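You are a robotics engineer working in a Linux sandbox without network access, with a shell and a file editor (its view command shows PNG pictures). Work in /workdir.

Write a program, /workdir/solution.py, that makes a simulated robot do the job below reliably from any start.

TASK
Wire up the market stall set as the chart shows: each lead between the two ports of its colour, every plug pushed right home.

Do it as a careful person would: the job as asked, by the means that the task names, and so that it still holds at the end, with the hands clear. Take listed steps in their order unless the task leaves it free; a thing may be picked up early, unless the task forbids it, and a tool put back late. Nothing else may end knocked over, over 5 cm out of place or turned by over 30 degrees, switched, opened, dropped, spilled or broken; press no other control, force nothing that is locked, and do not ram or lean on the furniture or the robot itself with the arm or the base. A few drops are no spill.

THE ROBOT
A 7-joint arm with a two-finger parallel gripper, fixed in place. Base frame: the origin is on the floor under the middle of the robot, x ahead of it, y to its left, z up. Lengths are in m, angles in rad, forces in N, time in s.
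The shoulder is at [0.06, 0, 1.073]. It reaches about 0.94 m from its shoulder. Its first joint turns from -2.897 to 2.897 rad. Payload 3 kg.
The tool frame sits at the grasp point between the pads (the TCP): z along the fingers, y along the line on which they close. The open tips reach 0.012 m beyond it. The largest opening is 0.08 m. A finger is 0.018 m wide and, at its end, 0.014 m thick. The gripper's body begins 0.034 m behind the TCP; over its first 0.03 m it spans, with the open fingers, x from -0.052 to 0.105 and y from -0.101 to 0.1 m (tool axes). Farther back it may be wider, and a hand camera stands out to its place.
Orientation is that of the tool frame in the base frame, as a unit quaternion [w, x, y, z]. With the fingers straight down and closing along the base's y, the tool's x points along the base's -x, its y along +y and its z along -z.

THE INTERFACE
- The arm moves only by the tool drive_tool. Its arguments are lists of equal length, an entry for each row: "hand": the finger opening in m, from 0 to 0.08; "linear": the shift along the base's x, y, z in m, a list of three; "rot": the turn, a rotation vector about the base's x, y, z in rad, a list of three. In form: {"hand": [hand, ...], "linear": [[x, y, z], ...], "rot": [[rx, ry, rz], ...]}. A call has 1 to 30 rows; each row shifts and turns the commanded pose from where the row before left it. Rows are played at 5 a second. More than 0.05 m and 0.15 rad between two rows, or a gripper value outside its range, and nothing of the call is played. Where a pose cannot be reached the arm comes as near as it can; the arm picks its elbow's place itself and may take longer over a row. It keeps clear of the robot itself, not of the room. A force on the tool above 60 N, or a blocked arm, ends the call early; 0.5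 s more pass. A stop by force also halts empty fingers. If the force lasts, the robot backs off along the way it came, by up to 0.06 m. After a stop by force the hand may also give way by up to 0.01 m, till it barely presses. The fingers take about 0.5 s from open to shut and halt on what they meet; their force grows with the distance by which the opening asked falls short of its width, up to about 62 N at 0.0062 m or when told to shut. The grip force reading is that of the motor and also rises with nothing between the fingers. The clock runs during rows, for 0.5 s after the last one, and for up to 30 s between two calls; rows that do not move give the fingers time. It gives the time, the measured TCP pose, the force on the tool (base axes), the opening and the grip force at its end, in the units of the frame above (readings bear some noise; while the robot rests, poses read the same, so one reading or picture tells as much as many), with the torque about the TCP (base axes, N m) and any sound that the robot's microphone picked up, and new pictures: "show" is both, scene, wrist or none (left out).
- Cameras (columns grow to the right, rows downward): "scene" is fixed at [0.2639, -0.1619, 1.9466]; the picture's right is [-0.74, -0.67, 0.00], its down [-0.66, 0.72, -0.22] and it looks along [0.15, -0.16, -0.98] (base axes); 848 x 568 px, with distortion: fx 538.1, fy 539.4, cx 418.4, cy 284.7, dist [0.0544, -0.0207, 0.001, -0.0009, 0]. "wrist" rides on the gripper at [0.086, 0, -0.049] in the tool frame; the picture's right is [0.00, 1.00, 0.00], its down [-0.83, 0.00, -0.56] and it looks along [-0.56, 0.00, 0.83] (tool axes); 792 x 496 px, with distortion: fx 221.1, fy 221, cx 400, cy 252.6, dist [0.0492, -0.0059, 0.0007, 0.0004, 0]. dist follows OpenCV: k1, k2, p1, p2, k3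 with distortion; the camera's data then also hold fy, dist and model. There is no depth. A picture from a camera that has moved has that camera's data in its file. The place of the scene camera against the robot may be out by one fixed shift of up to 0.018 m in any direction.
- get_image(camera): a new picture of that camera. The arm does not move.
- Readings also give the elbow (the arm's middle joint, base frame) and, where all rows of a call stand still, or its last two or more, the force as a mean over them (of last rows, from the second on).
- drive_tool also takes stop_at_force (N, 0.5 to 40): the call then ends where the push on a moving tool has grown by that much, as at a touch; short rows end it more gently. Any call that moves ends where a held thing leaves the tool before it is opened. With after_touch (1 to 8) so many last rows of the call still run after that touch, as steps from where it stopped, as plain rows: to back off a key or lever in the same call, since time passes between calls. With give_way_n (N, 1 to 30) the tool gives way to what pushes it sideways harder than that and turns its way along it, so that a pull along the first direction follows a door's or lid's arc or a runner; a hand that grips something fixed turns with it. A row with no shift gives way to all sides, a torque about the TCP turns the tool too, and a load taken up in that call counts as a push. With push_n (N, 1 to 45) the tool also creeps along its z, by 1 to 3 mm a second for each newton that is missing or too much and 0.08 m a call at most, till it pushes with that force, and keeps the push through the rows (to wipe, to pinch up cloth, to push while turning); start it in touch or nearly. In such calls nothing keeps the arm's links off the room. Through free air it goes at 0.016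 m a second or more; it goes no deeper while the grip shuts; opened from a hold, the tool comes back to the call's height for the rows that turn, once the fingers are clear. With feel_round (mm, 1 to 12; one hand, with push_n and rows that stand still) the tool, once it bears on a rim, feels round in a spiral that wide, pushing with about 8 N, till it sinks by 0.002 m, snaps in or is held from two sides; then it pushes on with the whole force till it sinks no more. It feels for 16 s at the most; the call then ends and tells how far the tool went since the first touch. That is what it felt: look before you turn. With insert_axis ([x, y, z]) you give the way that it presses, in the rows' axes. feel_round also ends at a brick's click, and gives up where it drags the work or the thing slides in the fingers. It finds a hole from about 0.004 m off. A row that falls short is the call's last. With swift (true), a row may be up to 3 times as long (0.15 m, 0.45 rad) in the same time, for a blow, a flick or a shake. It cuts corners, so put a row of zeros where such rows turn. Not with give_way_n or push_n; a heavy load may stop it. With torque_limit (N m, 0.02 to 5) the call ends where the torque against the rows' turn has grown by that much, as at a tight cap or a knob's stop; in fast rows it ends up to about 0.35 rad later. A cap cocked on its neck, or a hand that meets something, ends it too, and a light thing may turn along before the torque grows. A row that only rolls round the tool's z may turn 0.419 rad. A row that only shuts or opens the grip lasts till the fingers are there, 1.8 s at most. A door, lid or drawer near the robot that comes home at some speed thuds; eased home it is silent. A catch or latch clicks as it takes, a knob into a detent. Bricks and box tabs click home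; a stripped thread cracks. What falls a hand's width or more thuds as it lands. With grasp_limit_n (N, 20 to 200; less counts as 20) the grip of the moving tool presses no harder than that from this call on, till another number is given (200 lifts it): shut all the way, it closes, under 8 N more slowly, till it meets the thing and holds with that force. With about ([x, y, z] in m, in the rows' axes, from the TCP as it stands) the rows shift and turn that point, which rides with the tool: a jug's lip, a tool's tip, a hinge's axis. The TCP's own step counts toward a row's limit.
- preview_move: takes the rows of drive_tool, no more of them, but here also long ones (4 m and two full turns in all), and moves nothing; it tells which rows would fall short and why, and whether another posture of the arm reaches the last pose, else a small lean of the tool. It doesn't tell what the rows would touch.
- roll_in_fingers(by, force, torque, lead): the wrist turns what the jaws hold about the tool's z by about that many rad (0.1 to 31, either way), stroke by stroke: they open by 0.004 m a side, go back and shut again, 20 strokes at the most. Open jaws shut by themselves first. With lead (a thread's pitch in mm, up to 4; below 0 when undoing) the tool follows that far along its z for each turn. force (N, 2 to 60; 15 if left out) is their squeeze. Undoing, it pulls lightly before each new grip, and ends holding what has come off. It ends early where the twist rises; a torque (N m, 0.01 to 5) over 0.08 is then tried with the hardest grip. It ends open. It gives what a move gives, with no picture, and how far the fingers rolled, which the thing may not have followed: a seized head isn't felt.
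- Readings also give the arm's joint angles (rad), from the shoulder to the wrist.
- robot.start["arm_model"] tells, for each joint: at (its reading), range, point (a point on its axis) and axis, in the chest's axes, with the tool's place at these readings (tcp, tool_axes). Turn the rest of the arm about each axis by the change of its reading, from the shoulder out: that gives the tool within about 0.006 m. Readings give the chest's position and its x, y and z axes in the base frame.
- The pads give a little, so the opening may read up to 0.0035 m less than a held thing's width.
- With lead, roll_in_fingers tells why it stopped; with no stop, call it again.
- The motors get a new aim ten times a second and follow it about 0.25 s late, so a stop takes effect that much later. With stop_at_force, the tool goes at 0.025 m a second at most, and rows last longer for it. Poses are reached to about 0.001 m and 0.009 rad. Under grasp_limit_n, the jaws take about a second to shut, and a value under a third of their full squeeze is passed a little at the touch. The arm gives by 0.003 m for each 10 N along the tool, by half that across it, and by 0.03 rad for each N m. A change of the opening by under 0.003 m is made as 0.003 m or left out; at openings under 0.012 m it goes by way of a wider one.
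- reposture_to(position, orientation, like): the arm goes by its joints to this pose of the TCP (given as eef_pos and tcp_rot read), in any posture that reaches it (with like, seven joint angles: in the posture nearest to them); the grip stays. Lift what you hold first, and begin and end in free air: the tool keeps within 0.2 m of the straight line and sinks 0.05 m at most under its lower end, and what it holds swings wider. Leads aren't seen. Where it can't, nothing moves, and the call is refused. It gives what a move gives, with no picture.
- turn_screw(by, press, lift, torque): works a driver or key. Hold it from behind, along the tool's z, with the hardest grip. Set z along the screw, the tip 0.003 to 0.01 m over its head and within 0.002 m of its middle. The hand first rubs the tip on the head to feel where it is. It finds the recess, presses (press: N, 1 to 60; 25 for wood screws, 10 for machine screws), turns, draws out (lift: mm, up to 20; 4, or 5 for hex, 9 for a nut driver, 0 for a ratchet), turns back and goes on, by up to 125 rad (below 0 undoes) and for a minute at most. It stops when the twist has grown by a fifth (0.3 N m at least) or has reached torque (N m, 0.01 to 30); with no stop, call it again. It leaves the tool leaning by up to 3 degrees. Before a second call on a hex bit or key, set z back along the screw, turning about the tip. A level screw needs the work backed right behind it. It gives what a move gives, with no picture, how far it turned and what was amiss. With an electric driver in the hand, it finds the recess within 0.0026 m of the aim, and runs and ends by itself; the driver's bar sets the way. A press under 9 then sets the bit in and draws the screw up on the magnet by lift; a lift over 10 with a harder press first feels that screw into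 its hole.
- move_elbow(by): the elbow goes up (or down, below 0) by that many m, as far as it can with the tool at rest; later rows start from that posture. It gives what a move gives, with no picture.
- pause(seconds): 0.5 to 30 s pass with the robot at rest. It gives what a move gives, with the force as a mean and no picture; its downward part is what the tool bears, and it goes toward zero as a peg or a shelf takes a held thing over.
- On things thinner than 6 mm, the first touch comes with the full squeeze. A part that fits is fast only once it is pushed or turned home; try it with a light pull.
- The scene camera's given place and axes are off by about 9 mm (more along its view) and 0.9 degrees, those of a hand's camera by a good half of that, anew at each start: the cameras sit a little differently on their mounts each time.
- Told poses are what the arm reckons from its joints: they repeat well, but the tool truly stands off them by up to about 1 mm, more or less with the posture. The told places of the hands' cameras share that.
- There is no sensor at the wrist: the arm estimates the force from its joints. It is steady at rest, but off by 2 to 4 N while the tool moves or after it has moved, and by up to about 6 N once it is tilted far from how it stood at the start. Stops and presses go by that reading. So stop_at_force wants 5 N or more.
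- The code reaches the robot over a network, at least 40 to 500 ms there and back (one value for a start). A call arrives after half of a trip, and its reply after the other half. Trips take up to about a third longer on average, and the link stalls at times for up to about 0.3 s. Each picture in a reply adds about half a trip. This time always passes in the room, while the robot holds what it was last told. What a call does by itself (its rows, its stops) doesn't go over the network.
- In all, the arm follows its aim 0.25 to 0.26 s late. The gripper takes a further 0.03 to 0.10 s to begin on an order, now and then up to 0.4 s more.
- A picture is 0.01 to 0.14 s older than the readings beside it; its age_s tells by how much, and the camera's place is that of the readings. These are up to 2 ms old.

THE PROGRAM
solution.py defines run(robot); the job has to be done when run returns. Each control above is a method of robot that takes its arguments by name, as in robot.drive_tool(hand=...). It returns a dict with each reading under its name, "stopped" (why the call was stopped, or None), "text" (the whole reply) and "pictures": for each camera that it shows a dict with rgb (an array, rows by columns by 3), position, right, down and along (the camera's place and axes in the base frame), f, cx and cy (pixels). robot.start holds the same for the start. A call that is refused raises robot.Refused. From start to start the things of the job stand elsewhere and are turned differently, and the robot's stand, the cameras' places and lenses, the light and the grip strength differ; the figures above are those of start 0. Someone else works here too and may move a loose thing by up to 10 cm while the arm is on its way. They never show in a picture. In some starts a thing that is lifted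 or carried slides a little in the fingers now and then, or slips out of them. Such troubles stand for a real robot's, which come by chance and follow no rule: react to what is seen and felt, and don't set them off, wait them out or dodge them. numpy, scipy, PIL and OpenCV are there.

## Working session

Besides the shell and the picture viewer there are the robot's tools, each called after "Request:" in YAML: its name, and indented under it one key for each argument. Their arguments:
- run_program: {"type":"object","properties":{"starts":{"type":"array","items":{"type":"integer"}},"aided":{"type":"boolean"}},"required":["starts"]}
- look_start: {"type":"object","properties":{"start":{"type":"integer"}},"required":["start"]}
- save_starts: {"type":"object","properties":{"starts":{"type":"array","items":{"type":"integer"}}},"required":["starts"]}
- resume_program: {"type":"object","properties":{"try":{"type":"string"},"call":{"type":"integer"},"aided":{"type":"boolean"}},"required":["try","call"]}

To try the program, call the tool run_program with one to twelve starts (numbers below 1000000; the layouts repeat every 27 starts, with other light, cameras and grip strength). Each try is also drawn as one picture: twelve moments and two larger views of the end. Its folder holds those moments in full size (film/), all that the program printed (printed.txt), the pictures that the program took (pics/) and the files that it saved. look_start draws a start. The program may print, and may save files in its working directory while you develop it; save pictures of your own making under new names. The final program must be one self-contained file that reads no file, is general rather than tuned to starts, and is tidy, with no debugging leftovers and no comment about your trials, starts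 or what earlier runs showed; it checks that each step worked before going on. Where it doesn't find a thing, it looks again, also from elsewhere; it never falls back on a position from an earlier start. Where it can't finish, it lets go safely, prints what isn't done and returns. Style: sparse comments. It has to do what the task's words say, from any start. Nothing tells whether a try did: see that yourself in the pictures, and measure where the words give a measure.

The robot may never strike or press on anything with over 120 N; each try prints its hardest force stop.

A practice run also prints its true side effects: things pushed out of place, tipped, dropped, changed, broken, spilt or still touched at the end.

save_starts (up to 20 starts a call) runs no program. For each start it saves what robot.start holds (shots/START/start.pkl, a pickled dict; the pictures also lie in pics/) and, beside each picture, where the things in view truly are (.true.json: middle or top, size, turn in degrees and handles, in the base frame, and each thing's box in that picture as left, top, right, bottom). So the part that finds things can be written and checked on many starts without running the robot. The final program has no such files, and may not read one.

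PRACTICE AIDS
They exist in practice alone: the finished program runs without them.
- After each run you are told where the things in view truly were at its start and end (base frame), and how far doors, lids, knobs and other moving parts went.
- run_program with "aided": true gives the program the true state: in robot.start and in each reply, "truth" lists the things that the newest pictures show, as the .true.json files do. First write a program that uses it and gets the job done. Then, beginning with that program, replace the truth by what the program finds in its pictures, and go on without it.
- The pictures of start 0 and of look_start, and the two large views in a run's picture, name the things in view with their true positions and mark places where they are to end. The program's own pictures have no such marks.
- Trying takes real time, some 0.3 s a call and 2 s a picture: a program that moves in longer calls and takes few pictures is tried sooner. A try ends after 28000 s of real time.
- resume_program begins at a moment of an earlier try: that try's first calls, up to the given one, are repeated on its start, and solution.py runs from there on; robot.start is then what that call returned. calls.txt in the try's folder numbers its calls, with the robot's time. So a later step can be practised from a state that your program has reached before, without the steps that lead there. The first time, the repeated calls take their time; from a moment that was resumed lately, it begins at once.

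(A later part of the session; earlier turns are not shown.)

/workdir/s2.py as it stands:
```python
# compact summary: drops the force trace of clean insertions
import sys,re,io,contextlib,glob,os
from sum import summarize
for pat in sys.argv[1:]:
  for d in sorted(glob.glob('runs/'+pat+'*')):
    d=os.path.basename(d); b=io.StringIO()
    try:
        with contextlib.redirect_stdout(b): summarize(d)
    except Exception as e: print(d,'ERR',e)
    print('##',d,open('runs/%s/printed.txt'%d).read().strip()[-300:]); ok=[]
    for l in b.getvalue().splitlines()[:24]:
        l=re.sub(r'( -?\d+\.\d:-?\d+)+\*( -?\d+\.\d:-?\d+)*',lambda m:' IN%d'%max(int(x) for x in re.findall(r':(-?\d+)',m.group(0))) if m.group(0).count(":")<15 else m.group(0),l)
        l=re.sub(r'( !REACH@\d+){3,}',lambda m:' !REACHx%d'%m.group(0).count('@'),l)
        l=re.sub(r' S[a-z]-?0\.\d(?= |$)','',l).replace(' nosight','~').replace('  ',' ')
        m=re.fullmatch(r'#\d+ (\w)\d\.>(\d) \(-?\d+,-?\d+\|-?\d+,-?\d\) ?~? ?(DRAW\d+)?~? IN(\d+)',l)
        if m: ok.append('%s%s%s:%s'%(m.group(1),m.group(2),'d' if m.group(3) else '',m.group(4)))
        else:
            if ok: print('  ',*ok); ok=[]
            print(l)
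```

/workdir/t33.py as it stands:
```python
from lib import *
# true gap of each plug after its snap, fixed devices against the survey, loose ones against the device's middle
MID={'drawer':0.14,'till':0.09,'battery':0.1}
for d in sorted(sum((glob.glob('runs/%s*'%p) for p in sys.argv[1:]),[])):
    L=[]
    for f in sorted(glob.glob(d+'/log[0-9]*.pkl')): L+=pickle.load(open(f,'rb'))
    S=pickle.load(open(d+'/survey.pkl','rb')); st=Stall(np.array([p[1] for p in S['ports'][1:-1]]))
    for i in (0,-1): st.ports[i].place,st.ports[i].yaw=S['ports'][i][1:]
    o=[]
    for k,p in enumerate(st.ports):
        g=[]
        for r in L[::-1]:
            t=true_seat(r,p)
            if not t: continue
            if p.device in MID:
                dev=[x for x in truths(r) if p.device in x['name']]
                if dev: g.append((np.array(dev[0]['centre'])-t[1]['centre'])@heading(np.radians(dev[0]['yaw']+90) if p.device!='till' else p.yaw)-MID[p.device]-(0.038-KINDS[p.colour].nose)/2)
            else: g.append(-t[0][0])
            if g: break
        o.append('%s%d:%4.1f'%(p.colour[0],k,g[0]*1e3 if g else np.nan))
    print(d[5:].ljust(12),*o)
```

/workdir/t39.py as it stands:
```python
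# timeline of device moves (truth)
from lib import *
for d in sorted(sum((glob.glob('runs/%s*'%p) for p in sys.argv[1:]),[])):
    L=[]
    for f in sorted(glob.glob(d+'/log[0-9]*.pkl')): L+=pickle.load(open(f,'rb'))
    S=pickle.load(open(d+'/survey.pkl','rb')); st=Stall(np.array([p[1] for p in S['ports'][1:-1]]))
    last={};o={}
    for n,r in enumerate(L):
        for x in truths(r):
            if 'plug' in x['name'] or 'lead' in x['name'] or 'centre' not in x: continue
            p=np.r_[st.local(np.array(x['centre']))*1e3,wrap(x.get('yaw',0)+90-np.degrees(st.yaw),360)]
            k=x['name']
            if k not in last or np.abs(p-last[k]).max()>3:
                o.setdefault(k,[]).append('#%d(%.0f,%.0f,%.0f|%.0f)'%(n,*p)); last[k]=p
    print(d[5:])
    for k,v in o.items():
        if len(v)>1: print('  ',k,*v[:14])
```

Request:
run_program:
  starts: [2027,2032,2038,2039,2040,2041,2043,2044,2045,2046,2047,2051]
  aided: true

```text
start 2027: the program ran to its end; ended at 1321 s after 413 calls; force stops 0; side effects: none; picture: runs/056_start2027/film.png
truly, at the start (base frame, m): orange lead middle [0.576, 0.464, 0.749]; orange plug middle [0.703, 0.462, 0.754], turned -111.0 degrees; orange plug middle [0.673, 0.381, 0.754], turned -111.0 degrees; blue lead middle [0.534, 0.227, 0.749]; blue plug middle [0.634, 0.303, 0.751], turned -72.0 degrees; blue plug middle [0.66, 0.221, 0.751], turned -72.0 degrees; green lead middle [0.557, 0.046, 0.749]; green plug middle [0.669, 0.105, 0.751], turned -82.0 degrees; green plug middle [0.68, 0.019, 0.751], turned -82.0 degrees; yellow lead middle [0.572, -0.078, 0.749]; yellow plug middle [0.695, -0.046, 0.754], turned -95.0 degrees; yellow plug middle [0.687, -0.132, 0.754], turned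 -95.0 degrees; red lead middle [0.507, -0.255, 0.749]; red plug middle [0.605, -0.176, 0.752], turned -71.0 degrees; red plug middle [0.633, -0.257, 0.752], turned -71.0 degrees
truly, at the end (base frame, m): orange lead middle [0.649, 0.4, 0.765]; orange plug middle [0.752, 0.471, 0.786], turned -92.0 degrees; orange plug middle [0.778, 0.331, 0.786], turned -96.0 degrees; blue lead middle [0.648, 0.226, 0.766]; blue plug middle [0.77, 0.272, 0.786], turned -96.0 degrees; blue plug middle [0.757, 0.158, 0.786], turned -98.0 degrees; green lead middle [0.63, 0.02, 0.765]; green plug middle [0.751, 0.098, 0.786], turned -95.0 degrees; green plug middle [0.732, -0.081, 0.786], turned -96.0 degrees; yellow lead middle [0.629, -0.055, 0.767]; yellow plug middle [0.747, 0.038, 0.786], turned -96.0 degrees; yellow plug middle [0.722, -0.185, 0.786], turned -97.0 degrees; red lead middle [0.63, -0.298, 0.764]; red plug middle [0.714, -0.245, 0.786], turned -96.0 degrees; red plug middle [0.772, -0.342, 0.785], turned -99.0 degrees; battery pack middle [0.882, -0.404, 0.83], turned -100.0 degrees
Not done: no plug is home in the battery's red port.

start 2032: the program ran to its end; ended at 2117 s after 573 calls; force stops 3, the hardest at 66 N; side effects: none; picture: runs/056_start2032/film.png
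truly, at the start (base frame, m): orange lead middle [0.672, 0.229, 0.734]; orange plug middle [0.805, 0.24, 0.738], turned -105.0 degrees; orange plug middle [0.77, 0.158, 0.738], turned -101.0 degrees; blue lead middle [0.638, 0.146, 0.735]; blue plug middle [0.756, 0.1, 0.735], turned -131.0 degrees; blue plug middle [0.697, 0.037, 0.736], turned -131.0 degrees; green lead middle [0.595, 0.078, 0.733]; green plug middle [0.678, -0.017, 0.735], turned -159.0 degrees; green plug middle [0.598, -0.048, 0.735], turned -159.0 degrees; yellow lead middle [0.421, -0.127, 0.733]; yellow plug middle [0.539, -0.173, 0.738], turned -131.0 degrees; yellow plug middle [0.484, -0.239, 0.738], turned -134.0 degrees; red lead middle [0.402, -0.15, 0.734]; red plug middle [0.513, -0.206, 0.736], turned -134.0 degrees; red plug middle [0.453, -0.268, 0.736], turned -137.0 degrees
truly, at the end (base frame, m): orange lead middle [0.784, 0.161, 0.747]; orange plug middle [0.908, 0.175, 0.77], turned -119.0 degrees; orange plug middle [0.875, 0.06, 0.77], turned -126.0 degrees; blue lead middle [0.68, 0.047, 0.743]; blue plug middle [0.798, 0.101, 0.736], turned -108.0 degrees; blue plug middle [0.773, -0.082, 0.77], turned -125.0 degrees; green lead middle [0.605, -0.193, 0.755]; green plug middle [0.635, -0.279, 0.769], turned -125.0 degrees; green plug middle [0.738, -0.132, 0.77], turned -123.0 degrees; yellow lead middle [0.551, -0.213, 0.747]; yellow plug middle [0.705, -0.182, 0.77], turned -123.0 degrees; yellow plug middle [0.577, -0.366, 0.77], turned -125.0 degrees; red lead middle [0.426, -0.332, 0.741]; red plug middle [0.541, -0.415, 0.77], turned -125.0 degrees; red plug middle [0.47, -0.412, 0.736], turned -123.0 degrees; stall till middle [0.825, -0.192, 0.859], turned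 -125.0 degrees
Not done: no plug is home in the printer's blue port.
Not done: no plug is home in the battery's red port.

start 2038: the program ran to its end; ended at 704 s after 265 calls; force stops 0; side effects: none; picture: runs/056_start2038/film.png
truly, at the start (base frame, m): orange lead middle [0.451, 0.531, 0.752]; orange plug middle [0.567, 0.59, 0.756], turned -81.0 degrees; orange plug middle [0.57, 0.512, 0.756], turned -77.0 degrees; blue lead middle [0.476, 0.42, 0.752]; blue plug middle [0.596, 0.427, 0.753], turned -108.0 degrees; blue plug middle [0.582, 0.343, 0.753], turned -107.0 degrees; green lead middle [0.469, 0.229, 0.752]; green plug middle [0.595, 0.242, 0.753], turned -107.0 degrees; green plug middle [0.569, 0.159, 0.753], turned -107.0 degrees; yellow lead middle [0.342, 0.126, 0.75]; yellow plug middle [0.45, 0.193, 0.756], turned -78.0 degrees; yellow plug middle [0.468, 0.109, 0.756], turned -78.0 degrees; red lead middle [0.446, -0.12, 0.751]; red plug middle [0.572, -0.133, 0.754], turned -116.0 degrees; red plug middle [0.534, -0.211, 0.754], turned -116.0 degrees
truly, at the end (base frame, m): orange lead middle [0.565, 0.491, 0.768]; orange plug middle [0.68, 0.583, 0.788], turned -92.0 degrees; orange plug middle [0.673, 0.441, 0.788], turned -94.0 degrees; blue lead middle [0.548, 0.355, 0.767]; blue plug middle [0.667, 0.381, 0.788], turned -95.0 degrees; blue plug middle [0.651, 0.268, 0.788], turned -97.0 degrees; green lead middle [0.528, 0.125, 0.768]; green plug middle [0.643, 0.208, 0.788], turned -95.0 degrees; green plug middle [0.637, 0.029, 0.788], turned -99.0 degrees; yellow lead middle [0.528, 0.044, 0.767]; yellow plug middle [0.638, 0.148, 0.788], turned -96.0 degrees; yellow plug middle [0.631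, -0.077, 0.788], turned -95.0 degrees; red lead middle [0.497, -0.185, 0.767]; red plug middle [0.624, -0.137, 0.788], turned -95.0 degrees; red plug middle [0.599, -0.251, 0.788], turned -86.0 degrees; battery pack middle [0.716, -0.283, 0.832], turned -86.0 degrees

start 2039: the program ran to its end; ended at 671 s after 277 calls; force stops 0; side effects: none; picture: runs/056_start2039/film.png
truly, at the start (base frame, m): orange lead middle [0.101, 0.742, 0.748]; orange plug middle [0.187, 0.836, 0.752], turned -62.0 degrees; orange plug middle [0.227, 0.76, 0.752], turned -62.0 degrees; blue lead middle [0.291, 0.537, 0.747]; blue plug middle [0.308, 0.659, 0.75], turned -23.0 degrees; blue plug middle [0.387, 0.624, 0.75], turned -23.0 degrees; green lead middle [0.281, 0.398, 0.747]; green plug middle [0.347, 0.505, 0.75], turned -52.0 degrees; green plug middle [0.4, 0.437, 0.75], turned -52.0 degrees; yellow lead middle [0.4, 0.335, 0.748]; yellow plug middle [0.493, 0.422, 0.752], turned -67.0 degrees; yellow plug middle [0.527, 0.343, 0.752], turned -67.0 degrees; red lead middle [0.493, 0.145, 0.748]; red plug middle [0.594, 0.221, 0.751], turned -73.0 degrees; red plug middle [0.619, 0.138, 0.751], turned -73.0 degrees
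truly, at the end (base frame, m): orange lead middle [0.204, 0.709, 0.763]; orange plug middle [0.243, 0.824, 0.785], turned -56.0 degrees; orange plug middle [0.343, 0.744, 0.785], turned -56.0 degrees; blue lead middle [0.308, 0.587, 0.765]; blue plug middle [0.375, 0.693, 0.785], turned -56.0 degrees; blue plug middle [0.44, 0.6, 0.785], turned -57.0 degrees; green lead middle [0.432, 0.41, 0.765]; green plug middle [0.474, 0.549, 0.785], turned -55.0 degrees; green plug middle [0.573, 0.398, 0.785], turned -56.0 degrees; yellow lead middle [0.481, 0.346, 0.763]; yellow plug middle [0.509, 0.5, 0.785], turned -56.0 degrees; yellow plug middle [0.634, 0.312, 0.785], turned -56.0 degrees; red lead middle [0.611, 0.154, 0.764]; red plug middle [0.666, 0.261, 0.785], turned -56.0 degrees; red plug middle [0.735, 0.193, 0.785], turned -46.0 degrees; battery pack middle [0.845, 0.243, 0.829], turned -46.0 degrees

start 2040: the program ran to its end; ended at 624 s after 241 calls; force stops 0; side effects: none; picture: runs/056_start2040/film.png
truly, at the start (base frame, m): orange lead middle [0.721, 0.033, 0.75]; orange plug middle [0.805, -0.063, 0.755], turned -159.0 degrees; orange plug middle [0.724, -0.094, 0.755], turned -159.0 degrees; blue lead middle [0.554, -0.077, 0.75]; blue plug middle [0.675, -0.111, 0.753], turned -126.0 degrees; blue plug middle [0.625, -0.181, 0.753], turned -126.0 degrees; green lead middle [0.449, -0.288, 0.752]; green plug middle [0.529, -0.387, 0.753], turned -164.0 degrees; green plug middle [0.446, -0.411, 0.753], turned -164.0 degrees; yellow lead middle [0.425, -0.132, 0.75]; yellow plug middle [0.496, -0.238, 0.755], turned -166.0 degrees; yellow plug middle [0.412, -0.258, 0.755], turned -166.0 degrees; red lead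 middle [0.179, -0.39, 0.75]; red plug middle [0.303, -0.411, 0.754], turned -119.0 degrees; red plug middle [0.261, -0.486, 0.754], turned -119.0 degrees; stall till middle [0.702, -0.421, 0.877], turned -139.0 degrees
truly, at the end (base frame, m): orange lead middle [0.797, -0.055, 0.766]; orange plug middle [0.928, -0.102, 0.788], turned -139.0 degrees; orange plug middle [0.813, -0.189, 0.788], turned -139.0 degrees; blue lead middle [0.646, -0.178, 0.768]; blue plug middle [0.766, -0.227, 0.788], turned -139.0 degrees; blue plug middle [0.68, -0.302, 0.787], turned -139.0 degrees; green lead middle [0.489, -0.32, 0.766]; green plug middle [0.635, -0.341, 0.788], turned -139.0 degrees; green plug middle [0.498, -0.459, 0.787], turned -139.0 degrees; yellow lead middle [0.435, -0.372, 0.767]; yellow plug middle [0.59, -0.382, 0.788], turned -139.0 degrees; yellow plug middle [0.419, -0.529, 0.788], turned -139.0 degrees; red lead middle [0.253, -0.506, 0.767]; red plug middle [0.373, -0.567, 0.788], turned -139.0 degrees; red plug middle [0.281, -0.624, 0.788], turned -139.0 degrees; stall till middle [0.703, -0.421, 0.877], turned -139.0 degrees

start 2041: the program ran to its end; ended at 823 s after 374 calls; force stops 0; side effects: none; picture: runs/056_start2041/film.png
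truly, at the start (base frame, m): orange lead middle [0.548, 0.431, 0.751]; orange plug middle [0.621, 0.533, 0.755], turned -56.0 degrees; orange plug middle [0.674, 0.463, 0.755], turned -62.0 degrees; blue lead middle [0.537, 0.378, 0.75]; blue plug middle [0.663, 0.392, 0.753], turned -100.0 degrees; blue plug middle [0.641, 0.311, 0.752], turned -103.0 degrees; green lead middle [0.571, 0.119, 0.75]; green plug middle [0.691, 0.157, 0.752], turned -92.0 degrees; green plug middle [0.688, 0.071, 0.752], turned -92.0 degrees; yellow lead middle [0.437, 0.116, 0.748]; yellow plug middle [0.545, 0.183, 0.755], turned -78.0 degrees; yellow plug middle [0.563, 0.099, 0.755], turned -78.0 degrees; red lead middle [0.619, -0.191, 0.75]; red plug middle [0.716, -0.111, 0.753], turned -70.0 degrees; red plug middle [0.745, -0.191, 0.753], turned -70.0 degrees
truly, at the end (base frame, m): orange lead middle [0.599, 0.502, 0.766]; orange plug middle [0.695, 0.598, 0.787], turned -77.0 degrees; orange plug middle [0.725, 0.473, 0.787], turned -85.0 degrees; blue lead middle [0.618, 0.374, 0.768]; blue plug middle [0.729, 0.413, 0.787], turned -85.0 degrees; blue plug middle [0.731, 0.297, 0.787], turned -86.0 degrees; green lead middle [0.638, 0.14, 0.766]; green plug middle [0.735, 0.237, 0.787], turned -86.0 degrees; green plug middle [0.76, 0.059, 0.787], turned -85.0 degrees; yellow lead middle [0.648, 0.056, 0.765]; yellow plug middle [0.741, 0.177, 0.787], turned -85.0 degrees; yellow plug middle [0.771, -0.045, 0.787], turned -86.0 degrees; red lead middle [0.669, -0.174, 0.766]; red plug middle [0.775, -0.105, 0.787], turned -85.0 degrees; red plug middle [0.792, -0.212, 0.787], turned -85.0 degrees; battery pack middle [0.911, -0.242, 0.831], turned -85.0 degrees

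start 2043: the program ran to its end; ended at 664 s after 275 calls; force stops 0; side effects: none; picture: runs/056_start2043/film.png
truly, at the start (base frame, m): orange lead middle [0.38, 0.59, 0.747]; orange plug middle [0.5, 0.631, 0.751], turned -91.0 degrees; orange plug middle [0.499, 0.545, 0.751], turned -91.0 degrees; blue lead middle [0.448, 0.517, 0.746]; blue plug middle [0.565, 0.564, 0.749], turned -88.0 degrees; blue plug middle [0.567, 0.478, 0.749], turned -88.0 degrees; green lead middle [0.422, 0.312, 0.746]; green plug middle [0.548, 0.326, 0.749], turned -104.0 degrees; green plug middle [0.527, 0.242, 0.749], turned -104.0 degrees; yellow lead middle [0.45, 0.055, 0.747]; yellow plug middle [0.561, 0.115, 0.751], turned -81.0 degrees; yellow plug middle [0.575, 0.03, 0.751], turned -81.0 degrees; red lead middle [0.361, -0.018, 0.746]; red plug middle [0.48, 0.023, 0.75], turned -91.0 degrees; red plug middle [0.479, -0.063, 0.75], turned -91.0 degrees
truly, at the end (base frame, m): orange lead middle [0.517, 0.551, 0.764]; orange plug middle [0.625, 0.651, 0.784], turned -91.0 degrees; orange plug middle [0.623, 0.517, 0.784], turned -87.0 degrees; blue lead middle [0.513, 0.408, 0.763]; blue plug middle [0.624, 0.457, 0.784], turned -88.0 degrees; blue plug middle [0.629, 0.342, 0.783], turned -88.0 degrees; green lead middle [0.525, 0.186, 0.764]; green plug middle [0.632, 0.281, 0.784], turned -86.0 degrees; green plug middle [0.641, 0.102, 0.784], turned -88.0 degrees; yellow lead middle [0.534, 0.101, 0.762]; yellow plug middle [0.637, 0.221, 0.784], turned -86.0 degrees; yellow plug middle [0.648, -0.003, 0.784], turned -88.0 degrees; red lead middle [0.543, -0.138, 0.763]; red plug middle [0.649, -0.063, 0.784], turned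 -87.0 degrees; red plug middle [0.664, -0.177, 0.784], turned -80.0 degrees; battery pack middle [0.784, -0.197, 0.827], turned -80.0 degrees

start 2044: the program ran to its end; ended at 773 s after 288 calls; force stops 0; side effects: none; picture: runs/056_start2044/film.png
truly, at the start (base frame, m): orange lead middle [0.387, 0.35, 0.749]; orange plug middle [0.513, 0.366, 0.757], turned -102.0 degrees; orange plug middle [0.495, 0.282, 0.757], turned -103.0 degrees; blue lead middle [0.463, 0.165, 0.752]; blue plug middle [0.59, 0.158, 0.754], turned -113.0 degrees; blue plug middle [0.553, 0.08, 0.754], turned -112.0 degrees; green lead middle [0.469, 0.179, 0.753]; green plug middle [0.582, 0.209, 0.754], turned -96.0 degrees; green plug middle [0.591, 0.125, 0.754], turned -99.0 degrees; yellow lead middle [0.37, -0.124, 0.752]; yellow plug middle [0.467, -0.042, 0.757], turned -70.0 degrees; yellow plug middle [0.497, -0.123, 0.757], turned -70.0 degrees; red lead middle [0.4, -0.319, 0.752]; red plug middle [0.517, -0.271, 0.755], turned -88.0 degrees; red plug middle [0.52, -0.357, 0.755], turned -88.0 degrees
truly, at the end (base frame, m): orange lead middle [0.621, 0.396, 0.768]; orange plug middle [0.75, 0.435, 0.789], turned -106.0 degrees; orange plug middle [0.716, 0.296, 0.789], turned -103.0 degrees; blue lead middle [0.573, 0.221, 0.769]; blue plug middle [0.7, 0.238, 0.789], turned -104.0 degrees; blue plug middle [0.666, 0.132, 0.789], turned -109.0 degrees; green lead middle [0.526, 0.009, 0.765]; green plug middle [0.646, 0.075, 0.788], turned -107.0 degrees; green plug middle [0.617, -0.106, 0.789], turned -105.0 degrees; yellow lead middle [0.507, -0.072, 0.767]; yellow plug middle [0.629, 0.017, 0.789], turned -107.0 degrees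; yellow plug middle [0.594, -0.209, 0.789], turned -104.0 degrees; red lead middle [0.48, -0.307, 0.769]; red plug middle [0.578, -0.267, 0.789], turned -104.0 degrees; red plug middle [0.607, -0.385, 0.789], turned -112.0 degrees; battery pack middle [0.697, -0.465, 0.833], turned -112.0 degrees

start 2045: the program ran to its end; ended at 647 s after 259 calls; force stops 0; side effects: none; picture: runs/056_start2045/film.png
truly, at the start (base frame, m): orange lead middle [0.444, 0.516, 0.733]; orange plug middle [0.547, 0.59, 0.738], turned -74.0 degrees; orange plug middle [0.571, 0.508, 0.738], turned -74.0 degrees; blue lead middle [0.506, 0.356, 0.733]; blue plug middle [0.615, 0.419, 0.736], turned -80.0 degrees; blue plug middle [0.63, 0.335, 0.736], turned -80.0 degrees; green lead middle [0.475, 0.165, 0.733]; green plug middle [0.575, 0.242, 0.736], turned -73.0 degrees; green plug middle [0.601, 0.16, 0.736], turned -73.0 degrees; yellow lead middle [0.546, -0.018, 0.734]; yellow plug middle [0.673, 0.0, 0.738], turned -104.0 degrees; yellow plug middle [0.652, -0.084, 0.738], turned -101.0 degrees; red lead middle [0.471, 0.006, 0.733]; red plug middle [0.594, 0.042, 0.737], turned -96.0 degrees; red plug middle [0.586, -0.043, 0.737], turned -95.0 degrees
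truly, at the end (base frame, m): orange lead middle [0.56, 0.526, 0.749]; orange plug middle [0.672, 0.603, 0.771], turned -86.0 degrees; orange plug middle [0.681, 0.469, 0.771], turned -86.0 degrees; blue lead middle [0.572, 0.346, 0.751]; blue plug middle [0.683, 0.409, 0.771], turned -87.0 degrees; blue plug middle [0.691, 0.294, 0.771], turned -86.0 degrees; green lead middle [0.59, 0.137, 0.75]; green plug middle [0.695, 0.234, 0.771], turned -86.0 degrees; green plug middle [0.707, 0.054, 0.77], turned -86.0 degrees; yellow lead middle [0.615, 0.025, 0.753]; yellow plug middle [0.701, 0.174, 0.771], turned -85.0 degrees; yellow plug middle [0.717, -0.051, 0.771], turned -86.0 degrees; red lead middle [0.616, -0.149, 0.75]; red plug middle [0.719, -0.11, 0.771], turned -86.0 degrees; red plug middle [0.735, -0.214, 0.771], turned -80.0 degrees; battery pack middle [0.855, -0.233, 0.815], turned -80.0 degrees

start 2046: the program ran to its end; ended at 658 s after 245 calls; force stops 0; side effects: none; picture: runs/056_start2046/film.png
truly, at the start (base frame, m): orange lead middle [0.534, 0.43, 0.736]; orange plug middle [0.66, 0.447, 0.741], turned -102.0 degrees; orange plug middle [0.642, 0.362, 0.741], turned -102.0 degrees; blue lead middle [0.537, 0.212, 0.736]; blue plug middle [0.614, 0.308, 0.739], turned -64.0 degrees; blue plug middle [0.662, 0.235, 0.739], turned -58.0 degrees; green lead middle [0.538, 0.188, 0.738]; green plug middle [0.667, 0.178, 0.74], turned -118.0 degrees; green plug middle [0.625, 0.103, 0.739], turned -113.0 degrees; yellow lead middle [0.455, -0.057, 0.736]; yellow plug middle [0.571, -0.004, 0.741], turned -85.0 degrees; yellow plug middle [0.578, -0.09, 0.741], turned -85.0 degrees; red lead middle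 [0.311, -0.109, 0.733]; red plug middle [0.433, -0.076, 0.74], turned -94.0 degrees; red plug middle [0.425, -0.161, 0.74], turned -95.0 degrees; battery pack middle [0.676, -0.419, 0.818], turned -116.0 degrees
truly, at the end (base frame, m): orange lead middle [0.625, 0.413, 0.752]; orange plug middle [0.752, 0.456, 0.774], turned -100.0 degrees; orange plug middle [0.727, 0.323, 0.774], turned -101.0 degrees; blue lead middle [0.588, 0.229, 0.754]; blue plug middle [0.714, 0.265, 0.774], turned -101.0 degrees; blue plug middle [0.69, 0.153, 0.774], turned -100.0 degrees; green lead middle [0.554, 0.025, 0.753]; green plug middle [0.679, 0.094, 0.774], turned -100.0 degrees; green plug middle [0.649, -0.084, 0.774], turned -102.0 degrees; yellow lead middle [0.544, -0.057, 0.752]; yellow plug middle [0.67, 0.035, 0.774], turned -100.0 degrees; yellow plug middle [0.632, -0.188, 0.774], turned -101.0 degrees; red lead middle [0.494, -0.257, 0.754]; red plug middle [0.619, -0.247, 0.775], turned -101.0 degrees; red plug middle [0.591, -0.333, 0.774], turned -116.0 degrees; battery pack middle [0.676, -0.419, 0.818], turned -116.0 degrees

start 2047: the program ran to its end; ended at 730 s after 261 calls; force stops 0; side effects: none; picture: runs/056_start2047/film.png
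truly, at the start (base frame, m): orange lead middle [0.14, 0.522, 0.737]; orange plug middle [0.166, 0.647, 0.742], turned -32.0 degrees; orange plug middle [0.239, 0.602, 0.742], turned -32.0 degrees; blue lead middle [0.208, 0.381, 0.737]; blue plug middle [0.279, 0.485, 0.74], turned -54.0 degrees; blue plug middle [0.329, 0.415, 0.74], turned -54.0 degrees; green lead middle [0.491, 0.221, 0.737]; green plug middle [0.457, 0.342, 0.74], turned -4.0 degrees; green plug middle [0.542, 0.335, 0.74], turned -4.0 degrees; yellow lead middle [0.496, 0.128, 0.738]; yellow plug middle [0.487, 0.255, 0.742], turned -16.0 degrees; yellow plug middle [0.57, 0.231, 0.742], turned -16.0 degrees; red lead middle [0.591, 0.046, 0.737]; red plug middle [0.618, 0.169, 0.741], turned -32.0 degrees; red plug middle [0.69, 0.122, 0.741], turned -32.0 degrees
truly, at the end (base frame, m): orange lead middle [0.188, 0.566, 0.753]; orange plug middle [0.226, 0.703, 0.775], turned -35.0 degrees; orange plug middle [0.304, 0.606, 0.774], turned -40.0 degrees; blue lead middle [0.315, 0.442, 0.755]; blue plug middle [0.348, 0.565, 0.775], turned -41.0 degrees; blue plug middle [0.436, 0.491, 0.775], turned -40.0 degrees; green lead middle [0.482, 0.305, 0.754]; green plug middle [0.482, 0.452, 0.775], turned -39.0 degrees; green plug middle [0.619, 0.336, 0.775], turned -41.0 degrees; yellow lead middle [0.543, 0.26, 0.755]; yellow plug middle [0.529, 0.415, 0.775], turned -39.0 degrees; yellow plug middle [0.7, 0.269, 0.775], turned -42.0 degrees; red lead middle [0.74, 0.12, 0.754]; red plug middle [0.745, 0.229, 0.775], turned -40.0 degrees; red plug middle [0.865, 0.197, 0.775], turned -54.0 degrees; battery pack middle [0.982, 0.229, 0.819], turned -55.0 degrees

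start 2051: the program ran to its end; ended at 655 s after 237 calls; force stops 0; side effects: none; picture: runs/056_start2051/film.png
truly, at the start (base frame, m): orange lead middle [0.1, 0.594, 0.74]; orange plug middle [0.126, 0.719, 0.745], turned -31.0 degrees; orange plug middle [0.199, 0.674, 0.745], turned -31.0 degrees; blue lead middle [0.248, 0.447, 0.74]; blue plug middle [0.279, 0.569, 0.743], turned -33.0 degrees; blue plug middle [0.349, 0.52, 0.743], turned -39.0 degrees; green lead middle [0.361, 0.416, 0.74]; green plug middle [0.42, 0.529, 0.743], turned -48.0 degrees; green plug middle [0.475, 0.463, 0.743], turned -48.0 degrees; yellow lead middle [0.448, 0.294, 0.74]; yellow plug middle [0.542, 0.38, 0.745], turned -68.0 degrees; yellow plug middle [0.575, 0.3, 0.745], turned -68.0 degrees; red lead middle [0.566, 0.164, 0.74]; red plug middle [0.676, 0.225, 0.744], turned -81.0 degrees; red plug middle [0.69, 0.14, 0.744], turned -81.0 degrees
truly, at the end (base frame, m): orange lead middle [0.173, 0.65, 0.756]; orange plug middle [0.209, 0.774, 0.778], turned -43.0 degrees; orange plug middle [0.303, 0.692, 0.778], turned -47.0 degrees; blue lead middle [0.3, 0.524, 0.757]; blue plug middle [0.343, 0.647, 0.777], turned -46.0 degrees; blue plug middle [0.422, 0.564, 0.777], turned -46.0 degrees; green lead middle [0.442, 0.384, 0.754]; green plug middle [0.463, 0.52, 0.777], turned -46.0 degrees; green plug middle [0.586, 0.39, 0.777], turned -49.0 degrees; yellow lead middle [0.505, 0.321, 0.755]; yellow plug middle [0.506, 0.478, 0.778], turned -46.0 degrees; yellow plug middle [0.661, 0.315, 0.778], turned -47.0 degrees; red lead middle [0.687, 0.167, 0.757]; red plug middle [0.701, 0.27, 0.777], turned -46.0 degrees; red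 plug middle [0.813, 0.245, 0.778], turned -44.0 degrees; battery pack middle [0.922, 0.298, 0.821], turned -45.0 degrees
```

```bash
cd /workdir && python s2.py 056 | cut -c1-330; python t33.py 056; python t39.py 056
```

```text
## 056_start2027 Not done: no plug is home in the battery's red port.
#24 r0.>9 (-94,-285|25,2) 1.4:0 2.9:3 4.0:6 5.1:9 5.5:12 6.4:8 8.5:13 9.9:10 11.4:12 10.9:2 10.9:2 10.8:2 Sr4.9 Sr4.7 Sr4.9 Sr4.8
   r8d:22 g4:18 g6d:20 b3:17 b2:23 o0d:16
#202 o0.>1 (-125,353|-8,3) 2.1:-0 2.6:2 3.7:4 6.3:4 7.1:8 8.3:11 8.7:10 9.2:8 9.5:8 9.5:9 9.6:7 9.6:-2 9.6:-5 9.6:-4 So3.0 IN23
   y7:16
#263 y0.>5 (-55,-69|8,3) D19/c4 DRAW90 SHIFTc [-214.  5.]
#273 y1.>5 (-132,-92|15,1) D24/c4 DRAW41 SHIFTc [-167.  8.]
   y5:16
#305 i0 Sr5.1 Sr4.9 Sr5.0 Sr5.0 Sr5.3
#337 i0 Sr5.0 Sr5.2 Sr5.3 Sr5.2 Sr5.2
#369 i0 Sr4.9 Sr5.1 Sr5.2 Sr5.2 Sr5.4 END oobbgygyr? 1321.4 402
## 056_start2032 Not done: no plug is home in the printer's blue port.
Not done: no plug is home in the battery's red port.
   o0:13
#83 o0.>1 push drawer 0.01 0.0 -0.05 1.62669405557 !STOP60@86 !STOP66@88 push drawer 0.006 0.0 -0.05 0.9760164333 !STOP60@96
#102 o1.>1 (-146,332|18,1) h(1.7 m0.5) IN26
#125 r0.>9 handle 0.7362018823623657 -20.0000000000 slide -0.01 -0.01 20.053522829578814 L L L handle 0.7365621328353882 -15.9999999999 slide 0.0 -0.02 16.04281826366305 L L handle 0.7255364060401917 -15.9999999999 slide -0.01 -0.02 12.032113697747288 L L
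#157 r1.>9 handle 0.7409429550170898 -15.9999999999 slide -0.01 -0.01 12.032113697747288 L L handle 0.7501517534255981 -15.9999999999 slide 0.0 -0.01 12.032113697747288 L L handle 0.7467884421348572 -15.9999999999 slide 0.0 -0.01 12.032113697747288 L L
#188 r2.>9 (-172,-196|-12,2) h(-4.7 m0.5) FAIL SHIFTb [ -93. -296.] L L
#200 r3.>8 (-146,-109|30,2) 0.9:0 1.4:3 1.7:9 1.7:14 2.4:19 6.5:11 8.8:9 10.3:14* 10.5:22 11.8:23 14.3:20 14.6:20 15.1:20 15.4:18 15.5:17
#226 r0.>9 handle 0.7465331554412842 -15.9999999999 slide 0.0 -0.01 12.032113697747288 L L handle 0.7529460787773132 -15.9999999999 slide 0.0 -0.01 12.032113697747288 L L handle 0.752070963382721 -15.99999999999 slide 0.0 -0.01 12.032113697747288 L L
#257 r1.>9 handle 0.7430687546730042 -15.9999999999 slide 0.0 -0.01 12.032113697747288 L L handle 0.7461338639259338 -15.9999999999 slide 0.0 -0.01 12.032113697747288 L L handle 0.7495282888412476 -15.9999999999 slide 0.0 -0.01 12.032113697747288 L L
#288 r2.>9 (-74,-297|6,2) FAIL SHIFTb [ -88. -322.] L L
#300 r3.>9 (-74,-323|0,1) FAIL SHIFTb [ -93. -298.] L L
#312 r4.>9 (-74,-298|4,2) FAIL SHIFTb [ -93. -323.] L L
#324 r5.>9 (-73,-324|0,2) FAIL SHIFTb [ -93. -299.] L L
#336 r6.>9 (-74,-302|4,3) FAIL SHIFTb [ -93. -327.] L L
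#348 r7.>9 (-74,-328|0,2) FAIL SHIFTb [ -93. -303.] L L
   b3:17
#385 b0........
   y7:26
#415 y0.>5 (-146,-66|39,6) ~~~ L IN17
#440 g0........>4 (-177,67|-35,0) IN12
#471 g0..>6 (-110,146|10,2) D142/c4 DRAW90 SHIFTc [-187.  84.]
#482 g1.>6 (-93,140|28,2 m0.8) D227/c4
#489 g2.>6 (-93,140|19,4 m0.8) D169/c4 DRAW90 SHIFTc [-280. 102.]
#499 g3.>6 (-158,113|14,2) D127/c4 DRAW65 SHIFTc [-242.  87.]
## 056_start2038 
#18 r0.>8 (-67,-265|-22,0) h(1.6 m0.7) IN18
#36 r0.>9 (-98,-346|-16,-0) h(1.2 m0.6) IN14
#55 g0.>6 (-93,26|-13,2) D100/Dkk4 IN21
   g4:17 y5d:16
#116 y0.>7 (-160,-62|-37,1) D72/c4 noprev UNW DRAW90 SHIFTc [-228. -160.]
   y7:20 b3:19 b2:29
#190 o0.>1 (-58,317|29,3) ~ h(2.7 m0.8) 0.0:4 0.1:6 0.1:12 1.2:2 1.9:5 2.2:3 5.0:4 6.2:8 6.2:16 6.2:20 6.2:26 6.3:36 12.4:14* 12.5:22 12.6:27 12.6:35 12.6:35 12.8:33 12.6:33 12.9:33 12.9:32
   o0:17
#247 i0 END oobbgygyrr 703.5 254
## 056_start2039 
#18 b0.>3 (-43,192|33,1) D100/Dk4 IN13
   b2:30
#63 o0.>1 (-101,393|-6,3) 1.2:-0 2.3:1 3.0:6 4.1:10 6.8:10 6.8:14 7.4:10 7.7:10 7.8:9 7.9:8 7.9:9 8.1:9 7.8:8 8.4:7 8.0:-2 7.9:-4 8.0:-4 So5.1 IN36
   o0:18 r8:30
#156 r0.>9 (-121,-342|-12,-0) 0.6:1 1.8:3 3.7:7 3.7:8 4.1:11 5.1:13 5.3:10 5.7:10 6.0:11 6.6:10 6.5:11 7.9:13* 9.0:12 9.3:15 9.3:20
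   y5:11 y7:26 g6:31 g4:12
#261 i0 END oobbgygyrr 670.8 268
## 056_start2040 
   o0:20 o1:25 b3:16 b2:20 r9:19 r8:27 g6:21 g4:18 y5d:17 y7:23
#225 i0 END oobbgygyrr 623.7 232
## 056_start2041 
#18 r0.>9 (-51,-348|14,2) h(1.5 m0.8) IN14
#39 r0.>8 (-74,-265|14,2) h(2.0 m0.8) -0.1:7 -0.0:10 -0.4:7 0.1:8 0.9:15 -1.1:10 -0.1:7 0.4:10 -0.3:5 -0.0:11 0.1:6 0.4:10 0.8:10 1.6:16 FAIL SHIFTb [-113. -265.]
#78 r1.>8 (-86,-255|27,3) -0.0:5 0.4:7 0.6:12 0.2:6 0.7:8 1.1:12 2.4:15 2.7:18 3.1:22 3.4:26 3.7:32 4.5:27 4.5:31 4.9:35 6.0:30 8.4:25* 8.7:32 8.6:42 8.7:45 9.2:44 10.0:40 10.3:39 10.4:39
#114 o0.>1 (-66,309|23,1) !: the held thing left the tool; th FAIL SHIFTb [-113. 309.]
   o1:32 o0:19
#174 y0.>5 (-219,43|7,5) D44/c4 DRAW65 SHIFTc [-235.  69.]
#184 y1.>7 (-207,-41|-2,4) h(1.7 m0.8) 1.4:-1 2.8:2 3.4:5 5.2:6 7.4:9 8.4:16 8.7:23 8.8:28 11.5:24 13.8:27* 13.9:38 13.9:38 13.9:42 14.5:38 15.0:37 15.3:35 15.3:37
#212 y0.>5 (-219,59|72,1) 1.1:2 2.4:5 3.3:6 6.1:6 6.7:8 7.4:10 8.1:13 8.0:10 8.6:12 9.8:9 10.0:8 10.7:10 12.3:10* 12.5:14 12.5:17
#238 b0.>2 (-88,242|-32,2) h(1.6 m1.0) 0.5:3 1.4:5 1.5:8 2.7:14 3.5:15 3.9:22 4.0:28 4.5:30 4.8:32 4.9:30 5.1:30 8.4:22* 8.7:31 8.8:40 8.7:42 9.5:41 10.0:37 10.5:39 10.6:36
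   b3:16
#288 g0.>6 (-58,-82|14,2) 0.7:4 2.2:5 2.7:8 2.6:13 3.9:14 4.4:22 4.5:28 4.6:31 4.5:32 5.3:30 5.5:30 8.7:23* 9.0:32 9.3:38 9.3:41 10.0:39 10.9:38 11.3:33 11.5:34
#318 g0.>4 (-59,5|7,2) D128/c4 DRAW90 SHIFTc [-239.  82.]
   g4:18
#352 i0 Sr1.8 Sr1.0 END oobbgygyrr 822.9 361
## 056_start2043 
   y7:26 y5:20 r9:20
#86 r0.>8 (-157,-126|77,-1 m0.8) D176/c4 DRAW74 SHIFTc [-185. -225.]
   r8d:25 g6:25
#137 g0.>4 (-90,121|44,2) Dk4/Dk4 IN19
#162 o0 !REACH@162 UNW.>0 (-131,435|-4,1) ~ IN13
   o1:26 b3:18 b2:23
#256 i0 Sr1.3 END oobbgygyrr 663.6 265
## 056_start2044 
#25 r0.>8 (-73,-283|16,2) h(1.7 m0.8) IN28
#45 r0.>9 (-48,-365|9,2) h(1.6 m0.8) 1.4:2 2.2:4 3.0:5 3.8:9 4.6:10 5.5:13 5.9:8 6.4:12 6.4:12 6.9:11 6.7:12 7.9:13 8.9:13* 9.8:16 10.0:18
   y7:27 y5:18
#112 g0.>6 (-94,120|4,3) D113/c4 SHIFTc [-217. 121.]
   g6:24 g4:17
#163 o0 !REACH@163 !REACH@164 UNW.>0 (-228,336|1,2) IN16
   o1:25
#210 b0.>2 (-89,149|44,2) Dk4/Dk4 IN26
#230 b0.>3 (-37,89|-16,2) c4/c4
#238 b1.>3 (-37,89|-17,1) c18/c4 DRAW51 SHIFTc [-153. 140.]
   b3:16
#269 i0 Sg1.0 END oobbgygyrr 773.1 276
## 056_start2045 
   y7:28 y5:18
#59 r0.>9 (-142,-188|-9,2) D19/c4 DRAW28 SHIFTc [-167. -288.]
   r9:11 r8:28 g4:18 g6d:27 b2:26 b3:17
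#193 o0.>1 (-122,362|12,1) 1.1:2 2.1:4 3.4:6 5.7:6 6.8:11 7.8:15 7.9:22 10.1:21 12.5:22* 12.6:30 12.6:31 12.6:35 13.1:32 13.2:35 13.4:32 13.5:33
   o0:18
#242 i0 END oobbgygyrr 646.6 249
## 056_start2046 
#18 r0.>9 (-219,-217|4,2) ~ h(2.0 m0.7) IN17
   r8:28
#57 o0.>0 !REACH@58 UNW (-101,425|-0,3) IN13
   o1:21 y5:10 y7:27 g6:24
#162 g0.>4 (-41,149|41,1) Dk4/Dk4 DRAW25 IN18
#183 b0.>3 (-59,217|43,0) ~ h(1.4 m1.0) IN16
   b2:30
#229 i0 END oobbgygyrr 658.1 236
## 056_start2047 
   b2:28 b3:16 o1:25 o0:17 r9:15 r8:22 y7:26 y5:16 g6:18
#211 g0.>4 (-115,28|36,3) D58/b4 SHIFTb [-117.  78.]
   g4:19
#241 i0 !REACH@241 !REACH@242 UNW END oobbgygyrr 729.9 251
## 056_start2051 
   r8:20 r9:7 g6d:17 g4d:18 b3:16 b2:18 o0:18 o1:19 y7:21 y5:16
#221 i0 END oobbgygyrr 655.0 228
056_start2027 o0:-0.8 o1: 0.2 b2:-0.4 b3: 1.5 g4: 1.1 y5: 0.6 g6:-0.8 y7: 0.0 r8:-0.1 r9: 5.1
056_start2032 o0: 0.7 o1:-0.6 b2: nan b3: 1.1 g4: 1.2 y5: 1.7 g6:-0.0 y7:-0.4 r8:-0.3 r9: nan
056_start2038 o0: 0.2 o1: 0.1 b2:-0.7 b3: 0.7 g4: 1.3 y5: 0.9 g6: 0.7 y7: 0.3 r8: 0.9 r9: 0.5
056_start2039 o0: 0.5 o1:-1.1 b2:-0.7 b3:-0.3 g4: 0.1 y5: 0.4 g6:-0.2 y7:-0.5 r8:-0.3 r9:-0.1
056_start2040 o0:-0.8 o1:-0.1 b2:-0.2 b3: 0.5 g4: 0.5 y5: 1.0 g6:-0.4 y7: 0.5 r8: 0.4 r9: 0.1
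056_start2041 o0:-0.6 o1: 0.6 b2: 0.1 b3: 0.9 g4: 0.7 y5: 0.6 g6: 0.0 y7: 0.5 r8: 0.9 r9: 1.9
056_start2043 o0: 0.2 o1:-0.8 b2:-0.7 b3: 0.6 g4: 0.7 y5: 0.7 g6:-0.5 y7:-0.0 r8: 0.2 r9: 0.7
056_start2044 o0: 0.8 o1: 0.2 b2: 0.1 b3: 0.2 g4: 0.8 y5: 0.2 g6:-0.8 y7:-0.8 r8:-0.3 r9:-0.6
056_start2045 o0: 0.7 o1: 0.6 b2: 0.6 b3: 0.7 g4: 0.7 y5: 0.8 g6: 0.7 y7:-0.1 r8: 0.2 r9: 0.9
056_start2046 o0:-0.5 o1:-0.4 b2:-0.3 b3: 0.4 g4: 0.2 y5: 0.1 g6:-0.7 y7:-1.1 r8:-0.5 r9: 0.1
056_start2047 o0: 0.3 o1:-0.0 b2: 0.8 b3: 0.7 g4: 0.5 y5: 0.1 g6:-0.4 y7: 0.5 r8: 0.4 r9: 0.2
056_start2051 o0:-0.4 o1: 1.3 b2: 0.8 b3: 0.4 g4: 0.9 y5: 0.5 g6: 1.2 y7: 0.4 r8: 1.0 r9: 0.6
056_start2027
   battery pack #4(143,-397,84|-15) #17(165,-402,84|-4) #39(168,-403,84|-4)
056_start2032
   stall cash drawer #3(92,485,46|4) #95(96,484,46|5)
   battery pack #5(166,-372,82|-32) #26(168,-389,82|-24) #38(154,-396,82|-21) #130(153,-394,84|-16) #150(153,-397,82|-15) #151(149,-403,82|-16) #162(143,-405,82|-15)
056_start2038
056_start2039
056_start2040
056_start2041
056_start2043
056_start2044
   battery pack #4(142,-423,84|-14) #17(148,-428,84|-9)
056_start2045
056_start2046
056_start2047
   battery pack #4(125,-436,84|-24) #17(139,-444,84|-15)
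056_start2051
   battery pack #5(151,-394,83|-2) #17(161,-396,83|3) #57(165,-396,83|2)
```

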